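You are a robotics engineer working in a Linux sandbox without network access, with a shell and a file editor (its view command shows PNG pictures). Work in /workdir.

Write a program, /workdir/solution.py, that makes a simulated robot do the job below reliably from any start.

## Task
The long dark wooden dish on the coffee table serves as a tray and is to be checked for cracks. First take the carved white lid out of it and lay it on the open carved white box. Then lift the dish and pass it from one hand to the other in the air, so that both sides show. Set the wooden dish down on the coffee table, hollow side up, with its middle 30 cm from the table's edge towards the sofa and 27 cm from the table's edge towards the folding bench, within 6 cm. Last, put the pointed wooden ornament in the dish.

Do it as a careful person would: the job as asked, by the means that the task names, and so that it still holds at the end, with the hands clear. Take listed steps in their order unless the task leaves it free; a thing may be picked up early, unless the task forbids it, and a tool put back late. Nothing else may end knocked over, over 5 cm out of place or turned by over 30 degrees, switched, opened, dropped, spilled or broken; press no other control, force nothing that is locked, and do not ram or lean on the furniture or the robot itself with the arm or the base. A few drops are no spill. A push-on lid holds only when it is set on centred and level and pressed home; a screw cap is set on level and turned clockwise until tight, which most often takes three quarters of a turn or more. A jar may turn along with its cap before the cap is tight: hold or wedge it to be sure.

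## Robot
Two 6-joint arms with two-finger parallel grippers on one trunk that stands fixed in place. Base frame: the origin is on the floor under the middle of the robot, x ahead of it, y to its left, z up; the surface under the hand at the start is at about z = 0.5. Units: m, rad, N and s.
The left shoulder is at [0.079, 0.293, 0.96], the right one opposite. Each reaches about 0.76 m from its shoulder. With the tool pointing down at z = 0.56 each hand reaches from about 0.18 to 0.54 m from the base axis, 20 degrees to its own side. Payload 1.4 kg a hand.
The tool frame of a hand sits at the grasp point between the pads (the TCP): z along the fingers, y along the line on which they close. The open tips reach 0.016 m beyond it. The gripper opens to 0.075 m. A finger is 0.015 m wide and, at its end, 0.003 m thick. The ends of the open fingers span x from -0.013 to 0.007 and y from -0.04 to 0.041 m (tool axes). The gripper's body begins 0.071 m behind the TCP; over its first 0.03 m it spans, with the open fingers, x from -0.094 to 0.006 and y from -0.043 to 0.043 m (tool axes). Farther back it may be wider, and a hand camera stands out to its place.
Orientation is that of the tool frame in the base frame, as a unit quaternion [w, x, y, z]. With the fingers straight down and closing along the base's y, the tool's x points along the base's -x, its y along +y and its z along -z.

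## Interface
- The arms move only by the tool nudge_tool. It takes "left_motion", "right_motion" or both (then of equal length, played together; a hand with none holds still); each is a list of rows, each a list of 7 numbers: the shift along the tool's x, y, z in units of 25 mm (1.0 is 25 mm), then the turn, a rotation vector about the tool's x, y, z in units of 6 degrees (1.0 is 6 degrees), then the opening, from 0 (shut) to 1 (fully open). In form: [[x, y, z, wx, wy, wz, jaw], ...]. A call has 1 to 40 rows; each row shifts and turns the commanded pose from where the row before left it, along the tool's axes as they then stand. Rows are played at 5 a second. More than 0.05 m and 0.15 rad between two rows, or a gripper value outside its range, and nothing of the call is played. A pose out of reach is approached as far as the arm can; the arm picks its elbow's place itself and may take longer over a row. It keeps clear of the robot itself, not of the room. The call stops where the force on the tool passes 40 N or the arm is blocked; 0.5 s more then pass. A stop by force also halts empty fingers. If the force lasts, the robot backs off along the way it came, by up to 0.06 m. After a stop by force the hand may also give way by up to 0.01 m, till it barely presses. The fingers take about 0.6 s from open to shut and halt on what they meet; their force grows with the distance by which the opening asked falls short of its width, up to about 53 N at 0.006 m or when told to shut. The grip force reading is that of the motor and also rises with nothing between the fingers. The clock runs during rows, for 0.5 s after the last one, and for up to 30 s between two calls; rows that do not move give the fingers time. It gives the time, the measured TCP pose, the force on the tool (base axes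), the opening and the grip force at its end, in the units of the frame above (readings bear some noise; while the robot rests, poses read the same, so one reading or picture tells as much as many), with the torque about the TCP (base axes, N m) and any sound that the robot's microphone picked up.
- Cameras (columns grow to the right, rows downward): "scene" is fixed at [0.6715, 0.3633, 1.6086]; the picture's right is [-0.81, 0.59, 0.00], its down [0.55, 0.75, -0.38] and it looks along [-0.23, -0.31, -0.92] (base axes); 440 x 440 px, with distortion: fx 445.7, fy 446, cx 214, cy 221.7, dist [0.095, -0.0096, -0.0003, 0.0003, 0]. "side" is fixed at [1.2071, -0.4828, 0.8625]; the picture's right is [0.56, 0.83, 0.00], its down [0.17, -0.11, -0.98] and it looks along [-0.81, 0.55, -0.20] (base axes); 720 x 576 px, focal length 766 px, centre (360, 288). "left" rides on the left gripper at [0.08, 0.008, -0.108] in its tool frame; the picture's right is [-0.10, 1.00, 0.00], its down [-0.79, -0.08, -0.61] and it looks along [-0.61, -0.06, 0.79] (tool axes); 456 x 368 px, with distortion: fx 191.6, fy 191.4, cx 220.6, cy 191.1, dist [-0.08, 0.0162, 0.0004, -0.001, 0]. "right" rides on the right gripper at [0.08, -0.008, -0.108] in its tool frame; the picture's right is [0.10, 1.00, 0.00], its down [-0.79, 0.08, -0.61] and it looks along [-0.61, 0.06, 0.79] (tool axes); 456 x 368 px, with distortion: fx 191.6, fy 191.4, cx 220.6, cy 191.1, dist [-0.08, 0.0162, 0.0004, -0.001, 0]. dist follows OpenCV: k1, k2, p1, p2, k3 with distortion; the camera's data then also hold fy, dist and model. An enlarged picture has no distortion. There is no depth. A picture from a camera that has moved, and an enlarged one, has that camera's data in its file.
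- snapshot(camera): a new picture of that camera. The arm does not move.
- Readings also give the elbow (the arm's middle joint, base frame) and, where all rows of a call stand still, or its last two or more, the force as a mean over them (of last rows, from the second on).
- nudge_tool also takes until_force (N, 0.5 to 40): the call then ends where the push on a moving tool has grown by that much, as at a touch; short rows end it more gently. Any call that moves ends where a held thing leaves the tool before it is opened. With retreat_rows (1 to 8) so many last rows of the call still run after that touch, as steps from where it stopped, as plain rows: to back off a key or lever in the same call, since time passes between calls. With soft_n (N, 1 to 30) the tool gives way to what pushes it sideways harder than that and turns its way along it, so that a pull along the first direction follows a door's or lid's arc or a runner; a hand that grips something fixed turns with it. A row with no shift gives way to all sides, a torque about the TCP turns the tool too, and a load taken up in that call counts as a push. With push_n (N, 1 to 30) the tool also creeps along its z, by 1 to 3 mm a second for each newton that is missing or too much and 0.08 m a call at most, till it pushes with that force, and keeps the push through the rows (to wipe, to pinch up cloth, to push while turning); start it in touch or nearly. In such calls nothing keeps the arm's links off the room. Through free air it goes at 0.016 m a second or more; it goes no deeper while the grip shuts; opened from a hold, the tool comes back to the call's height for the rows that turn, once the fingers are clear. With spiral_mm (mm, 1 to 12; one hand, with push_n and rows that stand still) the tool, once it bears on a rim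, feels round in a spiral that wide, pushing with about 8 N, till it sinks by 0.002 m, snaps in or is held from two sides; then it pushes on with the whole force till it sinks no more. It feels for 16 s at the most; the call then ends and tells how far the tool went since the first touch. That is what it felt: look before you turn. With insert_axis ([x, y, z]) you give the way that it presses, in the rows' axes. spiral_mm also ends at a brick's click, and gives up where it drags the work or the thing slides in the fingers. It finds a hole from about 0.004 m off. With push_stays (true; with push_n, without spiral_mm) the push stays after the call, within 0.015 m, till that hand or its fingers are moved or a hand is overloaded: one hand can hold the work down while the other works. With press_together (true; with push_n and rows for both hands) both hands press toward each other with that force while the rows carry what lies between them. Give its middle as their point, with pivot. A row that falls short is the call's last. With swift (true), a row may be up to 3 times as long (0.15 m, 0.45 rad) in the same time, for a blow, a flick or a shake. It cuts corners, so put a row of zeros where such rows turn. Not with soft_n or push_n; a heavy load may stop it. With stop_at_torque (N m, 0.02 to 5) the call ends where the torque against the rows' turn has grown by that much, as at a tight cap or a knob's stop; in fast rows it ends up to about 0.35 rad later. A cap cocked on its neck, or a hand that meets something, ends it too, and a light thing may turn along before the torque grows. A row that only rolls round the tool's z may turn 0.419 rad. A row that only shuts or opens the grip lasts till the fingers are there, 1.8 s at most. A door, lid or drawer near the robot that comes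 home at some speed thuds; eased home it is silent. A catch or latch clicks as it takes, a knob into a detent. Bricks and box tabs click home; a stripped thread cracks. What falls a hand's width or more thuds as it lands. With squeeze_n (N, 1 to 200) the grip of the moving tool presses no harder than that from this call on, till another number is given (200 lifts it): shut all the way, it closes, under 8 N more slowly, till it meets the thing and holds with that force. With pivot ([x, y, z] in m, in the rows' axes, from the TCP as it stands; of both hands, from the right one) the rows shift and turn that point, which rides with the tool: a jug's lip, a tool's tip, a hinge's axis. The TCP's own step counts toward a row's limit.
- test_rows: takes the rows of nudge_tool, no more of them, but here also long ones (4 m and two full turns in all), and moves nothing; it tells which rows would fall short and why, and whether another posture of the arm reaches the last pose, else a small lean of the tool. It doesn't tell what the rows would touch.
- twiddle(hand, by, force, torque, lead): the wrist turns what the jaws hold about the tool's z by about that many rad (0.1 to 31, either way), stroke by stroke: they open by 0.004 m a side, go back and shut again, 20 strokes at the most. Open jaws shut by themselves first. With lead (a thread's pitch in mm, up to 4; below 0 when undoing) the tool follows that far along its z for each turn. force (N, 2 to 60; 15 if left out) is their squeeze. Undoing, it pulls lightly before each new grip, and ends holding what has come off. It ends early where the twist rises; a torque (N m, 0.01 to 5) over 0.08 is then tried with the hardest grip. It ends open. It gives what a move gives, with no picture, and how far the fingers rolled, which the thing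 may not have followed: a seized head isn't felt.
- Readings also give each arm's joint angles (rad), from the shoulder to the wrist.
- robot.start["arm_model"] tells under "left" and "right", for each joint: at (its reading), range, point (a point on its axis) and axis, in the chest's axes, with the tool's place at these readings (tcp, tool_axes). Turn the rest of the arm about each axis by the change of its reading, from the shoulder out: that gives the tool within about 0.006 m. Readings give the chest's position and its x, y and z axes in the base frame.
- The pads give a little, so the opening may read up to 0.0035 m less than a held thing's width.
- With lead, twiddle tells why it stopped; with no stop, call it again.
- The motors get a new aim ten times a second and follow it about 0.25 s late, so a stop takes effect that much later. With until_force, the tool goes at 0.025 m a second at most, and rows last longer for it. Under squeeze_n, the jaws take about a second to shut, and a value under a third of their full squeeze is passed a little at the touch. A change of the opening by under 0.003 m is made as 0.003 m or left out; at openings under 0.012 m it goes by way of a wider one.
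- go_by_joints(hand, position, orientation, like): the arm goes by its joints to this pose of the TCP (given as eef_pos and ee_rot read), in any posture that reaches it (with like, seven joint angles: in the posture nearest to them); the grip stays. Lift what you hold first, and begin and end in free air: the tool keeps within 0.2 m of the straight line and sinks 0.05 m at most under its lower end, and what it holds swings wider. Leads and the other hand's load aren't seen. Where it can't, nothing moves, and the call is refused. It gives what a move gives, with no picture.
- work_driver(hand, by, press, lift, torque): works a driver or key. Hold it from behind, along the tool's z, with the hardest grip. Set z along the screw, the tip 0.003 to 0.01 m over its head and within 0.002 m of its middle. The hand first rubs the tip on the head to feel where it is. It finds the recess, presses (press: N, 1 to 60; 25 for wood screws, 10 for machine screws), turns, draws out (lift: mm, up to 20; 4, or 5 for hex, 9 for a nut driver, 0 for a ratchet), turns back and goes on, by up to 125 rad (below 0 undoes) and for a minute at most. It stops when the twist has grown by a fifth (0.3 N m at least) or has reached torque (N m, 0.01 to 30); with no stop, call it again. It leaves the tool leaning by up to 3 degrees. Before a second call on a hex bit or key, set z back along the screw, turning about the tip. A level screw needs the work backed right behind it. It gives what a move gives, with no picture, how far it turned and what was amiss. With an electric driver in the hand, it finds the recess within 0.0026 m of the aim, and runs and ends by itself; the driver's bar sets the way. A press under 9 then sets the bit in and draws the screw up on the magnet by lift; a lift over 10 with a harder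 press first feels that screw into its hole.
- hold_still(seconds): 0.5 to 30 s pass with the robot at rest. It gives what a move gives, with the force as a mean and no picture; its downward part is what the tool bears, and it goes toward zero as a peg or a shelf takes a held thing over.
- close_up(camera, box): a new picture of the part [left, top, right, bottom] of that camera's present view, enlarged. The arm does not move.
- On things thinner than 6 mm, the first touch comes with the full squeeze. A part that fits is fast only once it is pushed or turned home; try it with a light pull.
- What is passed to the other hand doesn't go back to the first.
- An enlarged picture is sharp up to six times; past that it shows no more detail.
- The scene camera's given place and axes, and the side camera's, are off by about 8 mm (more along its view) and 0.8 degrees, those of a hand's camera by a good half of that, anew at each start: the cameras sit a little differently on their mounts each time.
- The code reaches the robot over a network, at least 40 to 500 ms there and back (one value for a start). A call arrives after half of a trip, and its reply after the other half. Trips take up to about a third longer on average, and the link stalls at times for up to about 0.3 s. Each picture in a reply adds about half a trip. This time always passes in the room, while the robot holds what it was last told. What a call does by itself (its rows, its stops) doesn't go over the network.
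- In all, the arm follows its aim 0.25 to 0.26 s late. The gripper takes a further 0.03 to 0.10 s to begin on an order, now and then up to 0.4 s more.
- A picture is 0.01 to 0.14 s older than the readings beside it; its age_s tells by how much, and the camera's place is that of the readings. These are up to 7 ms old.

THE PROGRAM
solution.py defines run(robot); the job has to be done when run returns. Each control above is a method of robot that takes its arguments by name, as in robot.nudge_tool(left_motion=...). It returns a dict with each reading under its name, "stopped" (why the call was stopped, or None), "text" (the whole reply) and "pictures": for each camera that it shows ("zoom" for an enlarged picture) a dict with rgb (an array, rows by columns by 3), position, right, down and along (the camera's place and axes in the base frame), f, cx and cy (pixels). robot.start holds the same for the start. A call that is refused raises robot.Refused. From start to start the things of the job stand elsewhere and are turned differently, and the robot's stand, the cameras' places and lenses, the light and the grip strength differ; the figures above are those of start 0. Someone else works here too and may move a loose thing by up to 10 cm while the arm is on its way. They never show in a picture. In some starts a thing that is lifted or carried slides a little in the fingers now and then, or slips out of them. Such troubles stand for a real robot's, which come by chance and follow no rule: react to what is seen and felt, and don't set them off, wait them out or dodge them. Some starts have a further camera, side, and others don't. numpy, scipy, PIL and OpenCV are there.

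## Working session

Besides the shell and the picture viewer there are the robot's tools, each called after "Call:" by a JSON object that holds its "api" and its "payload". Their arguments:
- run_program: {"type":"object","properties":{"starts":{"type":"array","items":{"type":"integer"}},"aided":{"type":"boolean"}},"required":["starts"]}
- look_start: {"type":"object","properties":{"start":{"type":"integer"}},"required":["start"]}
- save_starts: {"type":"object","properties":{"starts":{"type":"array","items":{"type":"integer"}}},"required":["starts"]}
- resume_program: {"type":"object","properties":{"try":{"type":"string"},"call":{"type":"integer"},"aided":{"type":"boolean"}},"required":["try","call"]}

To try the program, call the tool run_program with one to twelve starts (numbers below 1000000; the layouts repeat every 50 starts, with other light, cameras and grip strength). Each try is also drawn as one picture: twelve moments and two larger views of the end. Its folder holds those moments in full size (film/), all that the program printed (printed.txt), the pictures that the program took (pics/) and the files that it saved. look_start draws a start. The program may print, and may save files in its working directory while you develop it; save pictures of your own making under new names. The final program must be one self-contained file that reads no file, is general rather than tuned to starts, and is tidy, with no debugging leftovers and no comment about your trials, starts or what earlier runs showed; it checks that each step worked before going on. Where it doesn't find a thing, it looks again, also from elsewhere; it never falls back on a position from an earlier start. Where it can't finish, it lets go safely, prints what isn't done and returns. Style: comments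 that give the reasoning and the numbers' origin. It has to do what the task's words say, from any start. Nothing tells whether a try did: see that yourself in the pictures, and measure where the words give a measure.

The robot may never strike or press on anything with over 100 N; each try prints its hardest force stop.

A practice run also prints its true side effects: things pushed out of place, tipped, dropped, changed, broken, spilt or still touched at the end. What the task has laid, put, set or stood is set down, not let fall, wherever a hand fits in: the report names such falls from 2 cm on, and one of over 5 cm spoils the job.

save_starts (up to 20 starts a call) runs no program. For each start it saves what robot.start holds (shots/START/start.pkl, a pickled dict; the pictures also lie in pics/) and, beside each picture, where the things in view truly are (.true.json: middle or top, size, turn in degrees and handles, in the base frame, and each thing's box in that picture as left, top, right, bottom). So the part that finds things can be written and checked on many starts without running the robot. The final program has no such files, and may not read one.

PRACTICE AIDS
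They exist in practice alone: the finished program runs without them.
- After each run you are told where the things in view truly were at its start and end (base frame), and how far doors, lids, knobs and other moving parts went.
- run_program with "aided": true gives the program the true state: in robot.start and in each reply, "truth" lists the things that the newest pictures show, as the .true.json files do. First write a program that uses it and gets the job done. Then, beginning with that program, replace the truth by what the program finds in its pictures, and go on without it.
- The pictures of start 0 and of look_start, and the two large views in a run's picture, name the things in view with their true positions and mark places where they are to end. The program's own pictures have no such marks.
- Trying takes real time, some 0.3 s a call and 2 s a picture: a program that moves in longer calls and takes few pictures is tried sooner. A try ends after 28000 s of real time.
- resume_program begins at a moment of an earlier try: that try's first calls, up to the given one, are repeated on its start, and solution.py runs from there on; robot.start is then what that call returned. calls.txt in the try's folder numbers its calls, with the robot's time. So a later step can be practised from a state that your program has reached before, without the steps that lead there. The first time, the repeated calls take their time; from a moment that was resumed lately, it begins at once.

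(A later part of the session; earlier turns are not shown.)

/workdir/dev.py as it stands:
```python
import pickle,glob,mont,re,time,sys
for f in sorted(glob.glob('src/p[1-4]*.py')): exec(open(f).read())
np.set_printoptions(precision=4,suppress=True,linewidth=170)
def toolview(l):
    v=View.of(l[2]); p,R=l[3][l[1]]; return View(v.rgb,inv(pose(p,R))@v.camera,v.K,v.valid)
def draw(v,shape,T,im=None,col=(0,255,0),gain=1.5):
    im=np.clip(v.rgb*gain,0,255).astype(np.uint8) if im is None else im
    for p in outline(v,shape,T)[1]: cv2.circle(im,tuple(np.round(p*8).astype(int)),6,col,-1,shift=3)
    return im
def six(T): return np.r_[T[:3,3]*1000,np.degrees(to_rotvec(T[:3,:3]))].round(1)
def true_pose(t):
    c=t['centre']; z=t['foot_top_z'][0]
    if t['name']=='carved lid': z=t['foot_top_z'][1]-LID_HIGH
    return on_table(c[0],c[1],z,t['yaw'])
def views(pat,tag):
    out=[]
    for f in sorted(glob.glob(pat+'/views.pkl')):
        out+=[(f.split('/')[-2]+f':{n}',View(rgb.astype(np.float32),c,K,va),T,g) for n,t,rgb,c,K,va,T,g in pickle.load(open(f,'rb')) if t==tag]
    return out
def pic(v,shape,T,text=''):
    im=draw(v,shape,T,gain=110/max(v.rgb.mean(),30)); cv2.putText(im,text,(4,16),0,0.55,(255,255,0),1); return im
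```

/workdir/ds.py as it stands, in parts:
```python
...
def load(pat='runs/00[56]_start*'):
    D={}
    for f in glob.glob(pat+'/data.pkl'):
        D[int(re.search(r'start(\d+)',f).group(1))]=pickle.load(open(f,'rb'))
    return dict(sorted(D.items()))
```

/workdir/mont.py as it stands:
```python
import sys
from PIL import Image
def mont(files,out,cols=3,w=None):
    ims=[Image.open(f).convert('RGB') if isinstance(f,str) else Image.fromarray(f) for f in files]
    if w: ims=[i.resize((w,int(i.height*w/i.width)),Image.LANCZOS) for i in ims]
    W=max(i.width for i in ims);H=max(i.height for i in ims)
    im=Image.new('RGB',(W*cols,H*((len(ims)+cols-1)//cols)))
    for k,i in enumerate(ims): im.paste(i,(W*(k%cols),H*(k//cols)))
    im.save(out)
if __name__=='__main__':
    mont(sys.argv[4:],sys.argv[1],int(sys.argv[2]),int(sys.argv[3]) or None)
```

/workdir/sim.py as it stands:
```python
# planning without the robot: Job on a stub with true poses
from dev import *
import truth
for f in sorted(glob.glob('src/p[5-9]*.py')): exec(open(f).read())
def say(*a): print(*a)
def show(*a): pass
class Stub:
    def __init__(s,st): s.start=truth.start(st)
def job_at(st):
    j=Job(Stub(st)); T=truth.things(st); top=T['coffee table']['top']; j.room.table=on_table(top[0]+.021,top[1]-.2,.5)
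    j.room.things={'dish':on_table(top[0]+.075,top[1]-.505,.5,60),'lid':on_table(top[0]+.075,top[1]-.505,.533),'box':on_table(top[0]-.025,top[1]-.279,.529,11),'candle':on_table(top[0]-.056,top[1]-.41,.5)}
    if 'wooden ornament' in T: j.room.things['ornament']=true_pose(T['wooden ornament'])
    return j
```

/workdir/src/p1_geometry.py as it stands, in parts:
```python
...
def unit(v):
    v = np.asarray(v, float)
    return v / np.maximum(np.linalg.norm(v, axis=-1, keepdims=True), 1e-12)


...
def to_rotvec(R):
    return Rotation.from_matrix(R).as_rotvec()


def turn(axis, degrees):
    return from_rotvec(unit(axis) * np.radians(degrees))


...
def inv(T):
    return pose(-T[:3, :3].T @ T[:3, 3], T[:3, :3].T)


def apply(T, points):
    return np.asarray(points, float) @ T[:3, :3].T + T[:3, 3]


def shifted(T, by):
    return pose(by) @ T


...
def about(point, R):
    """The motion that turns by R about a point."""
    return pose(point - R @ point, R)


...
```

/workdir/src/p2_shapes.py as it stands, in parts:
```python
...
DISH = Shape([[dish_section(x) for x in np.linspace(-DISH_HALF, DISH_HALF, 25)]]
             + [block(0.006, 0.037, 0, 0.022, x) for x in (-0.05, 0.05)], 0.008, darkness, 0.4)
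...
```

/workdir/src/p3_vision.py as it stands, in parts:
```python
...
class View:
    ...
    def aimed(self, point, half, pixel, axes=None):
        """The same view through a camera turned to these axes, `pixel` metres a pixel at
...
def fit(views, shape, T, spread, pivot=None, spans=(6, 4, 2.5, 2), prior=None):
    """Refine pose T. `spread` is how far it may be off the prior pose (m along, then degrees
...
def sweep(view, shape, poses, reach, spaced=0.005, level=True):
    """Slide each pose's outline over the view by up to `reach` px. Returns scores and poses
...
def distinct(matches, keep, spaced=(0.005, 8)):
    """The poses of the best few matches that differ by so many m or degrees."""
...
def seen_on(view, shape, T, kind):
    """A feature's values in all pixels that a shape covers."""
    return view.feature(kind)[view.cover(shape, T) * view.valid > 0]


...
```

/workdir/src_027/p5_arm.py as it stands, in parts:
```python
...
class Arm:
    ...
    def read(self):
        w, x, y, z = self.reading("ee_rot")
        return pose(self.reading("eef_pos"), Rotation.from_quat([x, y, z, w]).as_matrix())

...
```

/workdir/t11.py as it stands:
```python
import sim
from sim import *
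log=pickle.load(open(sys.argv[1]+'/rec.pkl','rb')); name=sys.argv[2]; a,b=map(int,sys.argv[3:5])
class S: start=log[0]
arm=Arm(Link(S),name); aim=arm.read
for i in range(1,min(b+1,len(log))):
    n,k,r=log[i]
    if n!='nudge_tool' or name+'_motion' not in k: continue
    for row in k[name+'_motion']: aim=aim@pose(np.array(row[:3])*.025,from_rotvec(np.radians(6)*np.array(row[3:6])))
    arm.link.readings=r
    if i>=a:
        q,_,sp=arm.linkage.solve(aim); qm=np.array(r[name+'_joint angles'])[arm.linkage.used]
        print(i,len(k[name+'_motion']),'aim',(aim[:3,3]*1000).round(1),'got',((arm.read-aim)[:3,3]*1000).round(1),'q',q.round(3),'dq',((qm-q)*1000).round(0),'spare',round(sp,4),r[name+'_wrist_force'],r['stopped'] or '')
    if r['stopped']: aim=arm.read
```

```bash
cd /workdir; python mont.py v/a.jpg 3 520 runs/028_start19/d033_lid.jpg runs/028_start19/d040_lid.jpg runs/028_start19/d086_lid.jpg runs/028_start34/d056_dish.jpg runs/028_start34/d058_dish.jpg runs/028_start60/d044_dish.jpg runs/028_start60/d046_dish.jpg runs/028_start60/d055_dish.jpg runs/028_start19/d142_lid.jpg; python - <<'E'
import pickle
L=pickle.load(open('/workdir/runs/028_start34/rec.pkl','rb'))
for c in range(65,81):
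    n,k,r=L[c]; print(c,n,[len(v) for v in k.values()],r.get('right_joint angles'),r.get('right_eef_pos'),r.get('right_finger_gap'),[l for l in r['text'].splitlines() if 'reach' in l])
E
```

```text
65 nudge_tool [2] [-0.63, 1.443, 0.0, 1.614, -0.223, 0.454, 0.082] [0.4431, -0.3928, 0.6041] 0.0071 []
66 nudge_tool [3] [-0.63, 1.456, 0.0, 1.587, -0.229, 0.454, 0.08] [0.4485, -0.3965, 0.602] 0.0071 []
67 nudge_tool [3] [-0.632, 1.47, 0.0, 1.588, -0.208, 0.456, 0.075] [0.4413, -0.3923, 0.5966] 0.0071 []
68 nudge_tool [3] [-0.627, 1.485, 0.0, 1.562, -0.227, 0.457, 0.082] [0.448, -0.3948, 0.5937] 0.0071 []
69 nudge_tool [3] [-0.63, 1.504, 0.0, 1.56, -0.236, 0.457, 0.082] [0.4435, -0.3929, 0.5874] 0.0071 []
70 nudge_tool [3] [-0.628, 1.525, 0.0, 1.529, -0.237, 0.456, 0.093] [0.4471, -0.3949, 0.5831] 0.0071 []
71 nudge_tool [3] [-0.63, 1.536, 0.0, 1.536, -0.262, 0.461, 0.098] [0.4446, -0.3933, 0.5786] 0.0071 []
72 nudge_tool [3] [-0.628, 1.555, 0.0, 1.513, -0.244, 0.461, 0.087] [0.4439, -0.3928, 0.573] 0.0071 []
73 nudge_tool [3] [-0.63, 1.583, 0.0, 1.48, -0.223, 0.459, 0.08] [0.4429, -0.3926, 0.5663] 0.0071 []
74 nudge_tool [3] [-0.628, 1.6, 0.0, 1.452, -0.229, 0.45, 0.079] [0.4467, -0.3947, 0.5633] 0.0071 []
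75 nudge_tool [3] [-0.628, 1.607, 0.0, 1.459, -0.26, 0.449, 0.105] [0.4464, -0.3934, 0.5619] 0.0071 []
76 nudge_tool [3] [-0.628, 1.616, 0.0, 1.436, -0.232, 0.443, 0.091] [0.4473, -0.3937, 0.5611] 0.0071 []
77 nudge_tool [3] [-0.63, 1.618, 0.0, 1.445, -0.25, 0.44, 0.093] [0.4461, -0.3932, 0.5603] 0.0071 []
78 nudge_tool [1] [-0.632, 1.609, 0.0, 1.482, -0.253, 0.436, 0.077] [0.4377, -0.3876, 0.5607] 0.0071 []
79 nudge_tool [1] [-0.632, 1.609, 0.0, 1.485, -0.264, 0.435, 0.079] [0.4379, -0.388, 0.5604] 0.0122 ["right hand out of reach, approached as far as the arm can: row 1 (row 1: the arm can't take that pose from this posture; short by 0.0 m and 0.052 rad)"]
80 nudge_tool [16] [-0.792, 1.473, 0.0, 1.524, 0.195, 0.428, -0.319] [0.3938, -0.4318, 0.5991] 0.012 []
```

View /workdir/v/a.jpg

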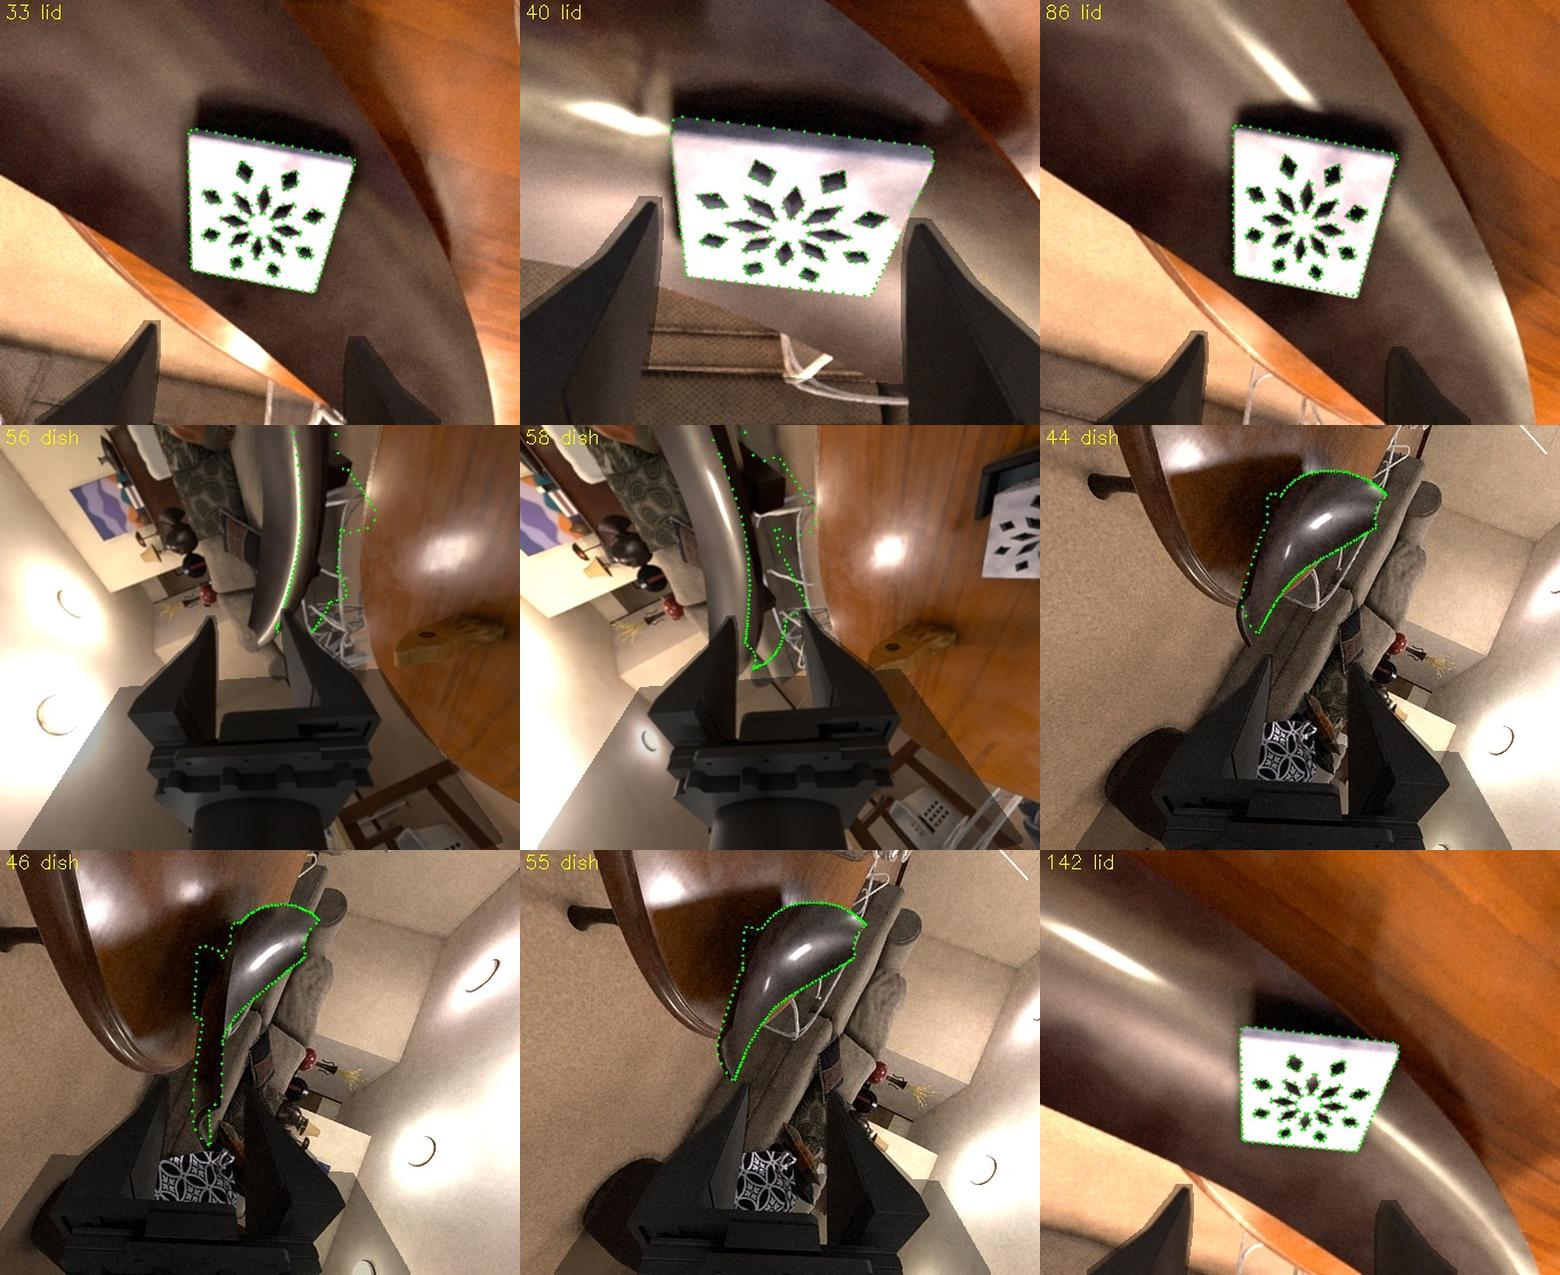

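```bash
cd /workdir; cat > t28.py <<'E'
# candidates of the first dish look: share, prior cost, inside
exec(open('dev.py').read())
from multiprocessing import Pool
cv2.setNumThreads(1)
shape=DISH; S=[]; air=int(sys.argv[1])
for d in sorted(glob.glob('runs/018_*')+glob.glob('runs/024_*')+glob.glob('runs/02[7-9]_*')+glob.glob('runs/03*_*')):
    vs=views(d,'dish'); P=[(a,b) for a,b in zip(vs,vs[1:]) if int(b[0].split(':')[1])-int(a[0].split(':')[1])==2]
    P=[p for p in P if (p[0][3][2,3]>.6)==air]
    S+=P[:2]
def one(x):
    (t,v,T0,guess),(tb,vb,Tb,gb)=x; reach=.045; slack=5
    middle=apply(guess,shape.middle); towards=unit(middle-v.eye)
    poses=[shifted(about(middle,turn(Z,a))@guess,towards*d) for a in (-slack,0,slack) for d in np.linspace(-.6,.6,5)*reach]
    pixel=shape.radius/100
    coarse=v.aimed(middle,shape.radius*1.3+reach,pixel)
    sp=.015
    poses=distinct(sweep(coarse,shape,poses,int(reach/pixel),sp,level=False),int(sys.argv[2]),(sp,8))+[guess]
    piv=apply(v.camera,(0,0,.134)); P=apply(inv(guess),piv)
    fits=[fit([v],shape,T,(reach/3,)*3+(slack/2,)*3,prior=guess,pivot=piv) for T in poses]
    ref=inv(guess@inv(T0))@Tb   # the second look's result in the first one's frame
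    def chi(T):
        m=T@inv(guess); return np.sum(((apply(m,piv)-piv)/(reach/3))**2)+np.sum((np.degrees(to_rotvec(m[:3,:3]))/(slack/2))**2)
    return t,[(k,f.share,np.mean(seen_on(v,shape,f.T,darkness)),chi(f.T),*(apply(inv(guess)@f.T,P)-P)*1000,1000*np.linalg.norm(apply(f.T,P)-apply(ref,P))) for k,f in enumerate(fits)]
with Pool(2) as p: R=p.map(one,S)
pickle.dump(R,open(f'v/cands{air}.pkl','wb'))
for wi,wc in ((0,0),(0,.003),(0,.006),(0,.01),(.5,0),(.5,.003),(.5,.006),(1,.003)):
    e=np.array([np.array(r)[np.argmax([x[1]+wi*x[2]-wc*x[3] for x in r]),-1] for t,r in R])
    print(wi,wc,np.sqrt((e**2).mean()).round(1),[(R[i][0][2:],round(e[i])) for i in np.argsort(-e)[:5]])
for t,r in R:
    if t in('028_start34:56','028_start60:44'): print(t);print(np.array(r).round(2))
E
python t28.py 1 10; python t28.py 0 10
```

```text
0 0 12.7 [('7_start34:59', 54), ('8_start34:56', 36), ('7_start27:56', 24), ('8_start0:59', 15), ('4_start12:56', 11)]
0 0.003 12.7 [('7_start34:59', 54), ('8_start34:56', 36), ('7_start27:56', 24), ('8_start0:59', 15), ('4_start12:56', 11)]
0 0.006 12.7 [('7_start34:59', 54), ('8_start34:56', 36), ('7_start27:56', 24), ('8_start0:59', 15), ('4_start12:56', 11)]
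0 0.01 12.7 [('7_start34:59', 54), ('8_start34:56', 36), ('7_start27:56', 24), ('8_start0:59', 15), ('4_start12:56', 11)]
0.5 0 12.7 [('7_start34:59', 54), ('8_start34:56', 36), ('7_start27:56', 24), ('8_start0:59', 15), ('4_start12:56', 11)]
0.5 0.003 12.7 [('7_start34:59', 54), ('8_start34:56', 36), ('7_start27:56', 24), ('8_start0:59', 15), ('4_start12:56', 11)]
0.5 0.006 12.7 [('7_start34:59', 54), ('8_start34:56', 36), ('7_start27:56', 24), ('8_start0:59', 15), ('4_start12:56', 11)]
1 0.003 12.7 [('7_start34:59', 54), ('8_start34:56', 36), ('7_start27:56', 24), ('8_start0:59', 15), ('4_start12:56', 11)]
028_start34:56
[[  0.     0.47  -3.84  25.96  41.21 -15.74 -19.66  27.08]
 [  1.     0.51  -3.84  35.05  25.2  -13.36   0.47  15.54]
 [  2.     0.52  -3.84  36.62  19.05 -13.85   2.68  14.79]
 [  3.     0.5   -3.86  24.37  40.25   3.41  -7.61  30.06]
 [  4.     0.34  -4.01  12.8    5.42  -5.78 -33.51  25.16]
 [  5.     0.48  -3.96  15.91  35.13  22.28  -7.46  40.72]
 [  6.     0.51  -3.84  35.79  21.88 -14.08   1.21  14.4 ]
 [  7.     0.46  -3.91  17.65  23.08 -12.67 -27.51  17.6 ]
 [  8.     0.48  -3.95  16.22  34.57  21.89  -6.54  40.21]
 [  9.     0.54  -3.88   2.59 -17.3   -8.67   3.21  36.25]
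 [ 10.     0.51  -3.89   1.8   -3.09 -11.61  -3.36  20.38]]
0 0 4.6 [('4_start2:44', 10), ('7_start14:42', 10), ('8_start60:44', 9), ('8_start4:44', 8), ('8_start60:55', 7)]
0 0.003 4.7 [('4_start2:44', 10), ('7_start14:42', 10), ('8_start60:44', 9), ('8_start4:44', 8), ('8_start60:55', 7)]
0 0.006 4.4 [('4_start2:44', 10), ('7_start14:42', 10), ('8_start60:44', 9), ('8_start60:55', 7), ('8_start20:42', 7)]
0 0.01 4.4 [('4_start2:44', 10), ('7_start14:42', 10), ('8_start60:44', 9), ('8_start60:55', 7), ('8_start20:42', 7)]
0.5 0 4.7 [('4_start2:44', 10), ('7_start14:42', 10), ('8_start60:44', 9), ('8_start4:44', 8), ('8_start60:55', 7)]
0.5 0.003 4.7 [('4_start2:44', 10), ('7_start14:42', 10), ('8_start60:44', 9), ('8_start4:44', 8), ('8_start60:55', 7)]
0.5 0.006 4.7 [('4_start2:44', 10), ('7_start14:42', 10), ('8_start60:44', 9), ('8_start4:44', 8), ('8_start60:55', 7)]
1 0.003 4.7 [('4_start2:44', 10), ('7_start14:42', 10), ('8_start60:44', 9), ('8_start4:44', 8), ('8_start60:55', 7)]
028_start60:44
[[  0.     0.58  -3.54   7.09  14.63   0.38   7.17   6.99]
 [  1.     0.52  -3.54   4.29  16.02   3.61  -1.62   9.1 ]
 [  2.     0.43  -3.56   2.43   4.6    4.67  -4.86  13.89]
 [  3.     0.5   -3.54   3.99  12.75   2.4   -1.31   7.32]
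 [  4.     0.59  -3.54   7.33  26.44   4.84   2.28  16.25]
 [  5.     0.13  -3.66  10.1   -6.12  -0.15 -14.88  25.76]
 [  6.     0.12  -3.7    7.25   1.44  28.78 -13.    37.92]
 [  7.     0.5   -3.53   4.46  19.87  10.67  -5.7   18.09]
 [  8.     0.61  -3.54   7.86   9.14  -1.67   9.53   8.67]
 [  9.     0.13  -3.67   8.    10.27  31.7  -12.57  38.75]
 [ 10.     0.51  -3.54   4.3   12.51   1.72  -0.35   6.3 ]]
```

```bash
cd /workdir; sed -n 95,193p src/p2_shapes.py; for d in runs/018_* runs/024_* runs/027_* runs/028_*; do grep -m1 -A1 "sees lid" $d/dbg.txt | tail -1 | sed 's/.*skew//' ; done | tr '\n' ' '; echo; sed -n '/STEP lay/,/STEP pass/p' runs/028_start65/dbg.txt | grep -v "   lower\|plan score\|^\[[0-9]*\]   [cdbo]" | cut -c1-170; for d in runs/018_* runs/024_* runs/027_* runs/028_*; do grep -m1 "at lid" $d/dbg.txt | sed 's/.*at lid//' | cut -c1-17; done | tr '\n' ' '
```

```text
def rectangle(half_x, half_y, z, x=0.0):
    return np.array([(x + a * half_x, b * half_y, z) for a, b in ((1, 1), (-1, 1), (-1, -1), (1, -1))])


def block(half_x, half_y, low, high, x=0.0):
    return [rectangle(half_x, half_y, low, x), rectangle(half_x, half_y, high, x)]


def diamonds(near, widest, far, half, first):
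    one = np.array([(near, 0, 0), (widest, -half, 0), (far, 0, 0), (widest, half, 0)])
    return [apply(on_table(0, 0, LID_HIGH, first + 45 * k), one) for k in range(8)]


LID_HALF, LID_HIGH, LID_PLUG = 0.034, 0.007, 0.002  # a plate with a shallow plug under it
LID_IN_DISH = 0.033  # height of the plate's underside over the table
LID = Shape([block(LID_HALF, LID_HALF, 0, LID_HIGH)], 0.004, whiteness, 0.35).marked(
    diamonds(0.0045, 0.013, 0.021, 0.0038, 0) + diamonds(0.0205, 0.026, 0.031, 0.0038, 22.5))

BOX_HALF, BOX_HIGH = 0.0335, 0.025
BOX_FOOT = 0.029  # it stands on a stack of coasters this high
# Its 4 mm rim catches the light, so it is brighter than the walls on either side.
BOX = Shape([block(BOX_HALF, BOX_HALF, 0, BOX_HIGH)], 0.004, whiteness, 0.3).marked(
    [rectangle(0.0295, 0.0295, BOX_HIGH), rectangle(BOX_HALF, BOX_HALF, BOX_HIGH)[::-1]])

DISH_HALF, DISH_WALL, DISH_HOLLOW = 0.2165, 0.005, 0.012


def dish_half_width(x):
    return 0.062 - 0.035 * np.abs(x / DISH_HALF) ** 2.5


def dish_surface(x, y):
    """Height of the hollow side: the rim rises to both ends, each section is a parabola."""
    rim = 0.0364 + 0.057 * np.abs(x / DISH_HALF) ** 1.77
    return rim - DISH_HOLLOW * (1 - (y / dish_half_width(x)) ** 2)


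def dish_section(x):
    y = dish_half_width(x) * np.linspace(-1, 1, 7)
    top = np.column_stack([np.full(7, x), y, dish_surface(x, y)])
    return np.vstack([top, top[::-1] * (1, 0.98, 1) - DISH_WALL * Z])


DISH = Shape([[dish_section(x) for x in np.linspace(-DISH_HALF, DISH_HALF, 25)]]
             + [block(0.006, 0.037, 0, 0.022, x) for x in (-0.05, 0.05)], 0.008, darkness, 0.4)

ORNAMENT_HALF = 0.015  # half its thickness, along y
ORNAMENT_PROFILE = [(-0.036, 0), (0.029, 0), (0.0325, 0.0385), (0.0357, 0.0626), (0.036, 0.0865),
                    (0.0256, 0.1135), (0.012, 0.133), (0.0024, 0.142), (-0.0058, 0.1335),
                    (-0.0086, 0.115), (-0.015, 0.104), (-0.026, 0.0895), (-0.0252, 0.0616),
                    (-0.0272, 0.0376)]
ORNAMENT = Shape([[[(x, y, z) for x, z in ORNAMENT_PROFILE]
                   for y in (-ORNAMENT_HALF, ORNAMENT_HALF)]], 0.004, yellowness, 0.035, 4.0)
MIRRORED = about(0.006 * X, turn(Z, 180))  # so turned, its belly and point fill the same room


def oval(half_x, half_y, z, n):
    return [(half_x * np.cos(a), half_y * np.sin(a), z) for a in np.arange(n) * 2 * np.pi / n]


CANDLE_RADIUS, CANDLE_HIGH = 0.05, 0.143
CANDLE = Shape([[oval(r, r, z, 20) for r, z in ((0.045, 0.005), (0.047, 0.075), (0.04, 0.14))]],
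               0.008, whiteness, 0.4)

TABLE_Z = 0.5
TABLE_HALF = (0.30, 0.47)  # an ellipse, its long axis across the robot's front
TABLE = Shape([[oval(*TABLE_HALF, z, 90) for z in (-0.018, -0.01)]], 0.02, woodiness, 0.05)

JAW = 0.075  # the full opening
# A finger's sections in the tool's frame: z, back and front x, then inner and outer y
# counted from the pad. It is a triangular plate with a rib on its outside.
FINGER = np.array([
    (0.016, -0.0012, 0.006, 0.0, 0.0025),
    (0.010, -0.0083, 0.006, 0.0, 0.0033),
    (0.000, -0.0166, 0.006, 0.0, 0.0053),
    (-0.012, -0.0262, 0.006, 0.0005, 0.0074),
    (-0.030, -0.0413, 0.006, 0.0012, 0.0155),
    (-0.050, -0.058, 0.006, 0.002, 0.025)])


def finger_lofts(gap, sections=FINGER):
    return [[[(x, side * (gap / 2 + y), z) for x, y in
              ((back, inner), (front, inner), (front, outer), (back, inner + 0.001))]
             for z, back, front, inner, outer in sections] for side in (-1, 1)]


def gripper_shape(gap):
    """All of a hand that its own camera sees."""
    return Shape(finger_lofts(gap) + [block(0.052, gap / 2 + 0.032, -0.1, -0.048, -0.044)], 1.0)


@lru_cache(maxsize=None)
def hand_points(gap):
    """Points over a hand: fingers, their bases, the body, its barrel, and the camera."""
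    barrel = [np.add(oval(0.03, 0.03, z, 8), (-0.044, 0, 0)) for z in (-0.195, -0.08)]
    shape = Shape(finger_lofts(gap) + [block(0.05, gap / 2 + 0.032, -0.06, -0.046, -0.041),
                                       block(0.05, 0.043, -0.101, -0.06, -0.044), barrel,
                                       block(0.012, 0.021, -0.128, -0.105, 0.084)], 0.03)
    return np.vstack([shape.corners, shape.points])
 [ 2.4  2.6 -3.9]  [ 2.3 -3.1 -5.4]  [0.4 3.  2.3]  [-0.2  1.1 -1.3]  [-2.3 -0.   2.1]  [-4.   1.7  2.8]  [-0.6 -1.2  4.2]  [-1.9  0.3  2.6]  [-0.2 -0.3  0.2]  [-1.9  2.  -1.8]  [-0.1  1.1  0.9]  [ 0.8 -1.4  2.8]  [-0.1  2.4  3.1]  [-1.3  0.3  2.2]  [ 1.1 -3.4 -1.2]  [ 2.4 -3.8  2.9]  [2.4 0.9 0.6]  [ 2.5  0.2 -1.3]  [-1.9  1.9 -1.7]  [-0.   1.1  0.9]  [2.6 2.1 0.9]  [ 1.8 -0.1 -1.8]  [1.9 2.5 2.2]  [-0.1  1.5  2.1]  [0.8 1.7 0.3]  [-1.3  0.3  2.2]  [ 2.4  0.1 -1.4]  [ 1.7 -0.  -1.7]  [0.7 1.8 0.4]  [-0.3 -2.8 -3.1]  [ 0.1  1.3 -0.7]  [3.1 1.3 4.9]  [-0.8 -1.6 -0.4]  [-0.6 -1.   1.9]  [ 2.2  1.8 -2.5]  [-1.9  1.7 -0.3] 
[10] STEP lay_lid
[11] right travel False 0 0
[13] right sees lid [ 1.2 -1.3  5.7] [-1.6 -2.   1.7] 0.88 200
[13]    offset [ 3.8  4.1 -1.7] skew [3.1 1.3 4.9]
[13] lid tilt 18
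[15] right sees lid [ 0.4 -0.6  0.1] [ 1.3 -2.3 -0.5] 0.85 200
[15]    offset [ 2.9  6.7 -1.2] skew [3.4 1.9 4.9]
[16]    settle [-2.5  1.6  1.5]
[17]    settle [1.4 0.7 2.2]
[18]    settle [ 2.8 -1.5  1.4]
[19]    settle [-3.9  1.7 -1.4]
[20]    settle [-3.6  0.5  0.5]
[22] at lid [-5.7  2.  -1.4 -0.3 -1.  -0. ]
[23] gap 0.0672 52.4
[24] STOPPED stopped in row 9 (right hand): the held thing left the tool; the commanded pose is now the measured one
[24] SETBACK the right arm was stopped: stopped in row 9 (right hand): the held thing left the tool; the commanded pose is now the measured one
[26] right travel False 0 0
[30]   lid [ 495.4 -166.4  533.6   -0.1    0.2   13.6] 0.89
[30]   lid again [ 495.3 -166.4  533.6   -0.     1.3   13.5] 0.89
[32] room candle [366. -73. 500.] 1 | dish [ 498. -168.  500.] 60 | box [399.  59. 529.] 11 | ornament [495. 224. 499.] 43 | lid [ 495. -166.  534.] 13 | 
[32] STEP lay_lid
[33] right travel False 0 0
[35] right sees lid [-0.5 -0.3  5.7] [ 0.2 -1.3  1.2] 0.90 200
[35]    offset [ 0.4  1.  -1.1] skew [1.4 0.2 5.5]
[35] lid tilt 21
[37] right sees lid [ 0.5 -0.3  0.1] [-0.6 -3.6 -0.8] 0.85 200
[37]    offset [ 1.2  4.9 -0.4] skew [1.8 0.6 5.5]
[38]    settle [-1.5  0.4  0.6]
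[39] at lid [-5.4  0.2 -2.2 -0.1 -0.6 -0.1]
[40] gap 0.0672 51.8
[42] right holds [ 5.1  2.   2.5  6.1  7.3 -2.4] 0.90 181 0.0672
[42] right travel True 0.13 0.08
[46] right sees box [ 2.1 -0.  -0.3] [-5.1  6.9  4.6] 0.80 208
[46]    offset [ 6.4  2.2 -4.8] skew [3.5 1.1 4.4]
[48] right holds [-0.1  0.   0.1 -0.   0.1 -0.1] 0.89 181 0.0672
[50]    settle [-1.   2.6 -0.1]
[51]    settle [-0.8  0.9  0.6]
[51] at seat [ 1.1  1.   5.   0.3 -0.3 -0.1]
[54] right travel False 0.08 0
[59]   lid [399.1  59.5 554.1  -0.   -0.3  10.3] 0.84
[59]   lid again [399.7  59.5 555.9   0.2  -1.3  10.3] 0.84
[60] room candle [366. -73. 500.] 1 | dish [ 498. -168.  500.] 60 | box [399.  59. 529.] 11 | ornament [495. 224. 499.] 43 | lid [400.  60. 556.] 10 | 
[60] STEP pass_dish
 [-3.8  0.2 -0.9   [-2.1  0.3 -0.4   [-0.4  0.3  0.2   [-1.4  1.6 -1.6   [-3.2  0.5 -0.1   [-1.9 -0.2  0.2   [-2.2  1.1  0.    [-2.1  0.3  0.5   [-2.   1.  -0.1   [-5.3  2.   0.    [-0.7  2.5 -0.9   [-2.1 -0.9 -0.7   [-5.9  0.1 -0.7   [-1.2 -0.4 -0.7   [-1.6  0.4  0.9   [-4.8  1.1 -0.6   [-1.1  2.7 -0.5   [-2.3  0.2 -0.4   [-3.1  0.7 -0.5   [-1.9  0.1  0.2   [-2.9  0.7 -0.6   [-1.7  0.9 -0.7   [-3.5 -1.7 -0.1   [-2.6  0.6 -0.6   [-1.5  1.1  0.1   [-5.7  2.  -1.4   [-0.9  0.7 -0.3   [-0.4  0.4 -1.2   [-3.4 -0.  -0.8   [-2.3  0.1 -0.6  
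```

```bash
cd /workdir; python t11.py runs/028_start19 right 15 18; echo; python t11.py runs/028_start19 right 34 47; echo; python t11.py runs/028_start19 right 107 113;  echo; python t11.py runs/028_start19 right 143 152
```

```text
15 5 aim [ 491.8 -171.8  565.8] got [0.8 1.1 4.3] q [ 0.286  1.312  1.599 -0.194  1.642  0.293] dq [  5. -13.   5.   6.  11.   2.] spare 0.1145 [-2.8, -0.7, 3.6] 
17 4 aim [ 492.6 -175.5  554.7] got [-0.4  1.4  4. ] q [ 0.275  1.35   1.578 -0.216  1.632  0.289] dq [  4. -15.   9.   5.   3.   2.] spare 0.1111 [-3.1, -0.5, 3.7] 
18 4 aim [ 492.4 -174.3  540.7] got [ 1.7 -0.   6. ] q [ 0.283  1.399  1.539 -0.227  1.646  0.287] dq [ -2. -18.  13.   2.  -4.   4.] spare 0.105 [-6.8, -1.5, 6.7] 

34 5 aim [ 470.5 -185.9  562.9] got [4.8 1.9 6.2] q [ 0.228  1.285  1.773 -0.397  1.488  0.102] dq [  4. -16.   0.   6.   4.   3.] spare 0.1442 [-0.2, 0.4, 2.6] 
36 5 aim [ 480.8 -181.9  552. ] got [0.4 0.  4. ] q [ 0.222  1.339  1.71  -0.411  1.462  0.102] dq [  3. -14.  11.   1.   8.   1.] spare 0.1331 [-4.3, 0.5, 5.0] 
37 3 aim [ 483.8 -180.4  553.2] got [2.8 0.6 4.6] q [ 0.222  1.339  1.698 -0.401  1.458  0.102] dq [  1. -13.   7.  -6.   5.   1.] spare 0.131 [-2.3, -0.3, 2.3] 
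38 4 aim [ 486.5 -182.   540. ] got [ 0.6  1.7 11.4] q [ 0.222  1.388  1.661 -0.423  1.471  0.102] dq [  1. -39.  20.  27.  -8.   1.] spare 0.1247 [-7.8, -1.2, 13.5] 
39 2 aim [ 483.5 -179.6  566. ] got [-6.7 -1.1 -5.6] q [ 0.229  1.292  1.739 -0.403  1.472  0.102] dq [-0. 12.  5.  2. -6.  1.] spare 0.1382 [0.4, -0.1, -6.0] 
41 7 aim [ 482.1 -178.9  553.5] got [3.6 2.1 4.3] q [ 0.208  1.343  1.754 -0.52   1.412  0.113] dq [  5. -11.  -2.   7.   5.  -3.] spare 0.1409 [1.0, 0.3, 0.6] 
42 2 aim [ 488.6 -181.   560.8] got [-4.7  0.3 -4.6] q [ 0.205  1.322  1.755 -0.508  1.423  0.104] dq [ 4. 11.  1. -3.  5.  4.] spare 0.141 [-0.6, 0.4, -0.3] 
43 2 aim [ 495.  -177.9  565.1] got [-10.4  -0.8  -7.6] q [ 0.205  1.317  1.741 -0.503  1.412  0.104] dq [ 6. 13. 15. -7.  7.  2.] spare 0.1386 [-1.1, -0.1, -1.8] 
44 4 aim [ 488.6 -179.2  541.6] got [ 4.4  1.9 13. ] q [ 0.205  1.393  1.698 -0.524  1.412  0.104] dq [  4. -40.  21.  13.   7.   2.] spare 0.1311 [-7.6, -1.5, 14.3] 
45 2 aim [ 479.1 -177.6  564.4] got [-6.5 -2.9 -8.3] q [ 0.213  1.299  1.784 -0.493  1.412  0.104] dq [-2. 22. -0. -8.  3.  1.] spare 0.1462 [1.2, 0.9, -4.7] 
47 4 aim [ 492.7 -178.1  559.6] got [5.4 1.8 5.4] q [ 0.203  1.334  1.736 -0.512  1.404  0.099] dq [  5. -11.  -3.   1.   6.   4.] spare 0.1376 [0.4, 0.3, 2.3] 

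107 16 aim [402.2  55.6 721.2] got [-1.6 -3.1  2. ] q [0.866 0.906 1.664 0.074 1.897 0.584] dq [ -4. -16.  25. -13. -10. -10.] spare 0.1253 [-2.0, -3.0, 0.9] 
108 6 aim [408.9  60.7 643.6] got [-3.4 -2.2  1.9] q [ 0.857  1.142  1.583 -0.1    1.882  0.586] dq [  3. -11.   4.  21.   3.  -3.] spare 0.1119 [-2.3, -3.8, 2.1] 
110 5 aim [394.8  59.3 585. ] got [-2.3 -2.2  2.6] q [ 0.888  1.312  1.527 -0.204  1.923  0.619] dq [ -3. -13.  16.   7. -15.  -8.] spare 0.1031 [-2.4, -2.7, 2.5] 
112 5 aim [395.   58.6 571.6] got [-2.2 -2.5  3.3] q [ 0.889  1.358  1.493 -0.213  1.929  0.623] dq [ -1. -18.  22.  -2.  -7.  -7.] spare 0.0979 [-0.6, -2.3, 4.4] 
113 4 aim [394.1  54.3 563.3] got [ 2.6  1.9 10.3] q [ 0.881  1.381  1.475 -0.201  1.917  0.612] dq [ -0. -28.  10.  14.   3.  -5.] spare 0.0952 [-2.9, -3.4, 7.3] 

143 5 aim [ 515.8 -170.6  569.1] got [3.1 0.7 7.2] q [ 0.267  1.423  1.221  0.224  1.515 -0.111] dq [ -2. -22.  16.  -8.  -4.  -8.] spare 0.0608 [-5.2, -1.9, 3.7] 
145 6 aim [ 506.  -176.3  550.3] got [3.7 2.5 7.4] q [ 0.254  1.463  1.23   0.186  1.499 -0.106] dq [  6. -21.  11.  -1.   5.  -6.] spare 0.0619 [-2.0, 0.1, 3.2] 
146 2 aim [ 504.2 -175.9  549.4] got [4.8 2.5 7.9] q [ 0.254  1.463  1.236  0.184  1.494 -0.106] dq [  6. -20.   5.   1.   7.  -4.] spare 0.0626 [0.3, 0.3, 1.3] 
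147 4 aim [ 511.2 -174.   538.6] got [ 5.3  2.7 12.2] q [ 0.254  1.511  1.179  0.174  1.491 -0.116] dq [  3. -33.  11.  11.   1.   6.] spare 0.0558 [-5.2, -0.6, 6.2] 
148 3 aim [ 508.2 -173.8  568.4] got [-5.3 -0.9 -5.8] q [ 0.262  1.404  1.274  0.194  1.504 -0.119] dq [ 0. 13.  2. -4. -3.  6.] spare 0.0673 [2.6, 0.8, -4.4] 
150 3 aim [ 512.4 -175.8  556.6] got [2.8 3.5 6.9] q [ 0.251  1.443  1.246  0.166  1.491 -0.122] dq [  6. -15.   4.   5.   1.   3.] spare 0.0638 [-4.6, -0.6, 2.3] 
151 3 aim [ 502.1 -177.1  553.2] got [6.3 3.3 6.9] q [ 0.256  1.443  1.263  0.177  1.501 -0.114] dq [  2. -15.   1.  -4.  -5.   1.] spare 0.0659 [2.1, 0.6, -0.4] 
152 4 aim [ 512.1 -177.8  542.2] got [4.5 4.3 9.1] q [ 0.251  1.493  1.205  0.159  1.502 -0.122] dq [  6. -23.   5.   7.  -3.   5.] spare 0.0588 [-1.3, -0.4, 3.9] 
```

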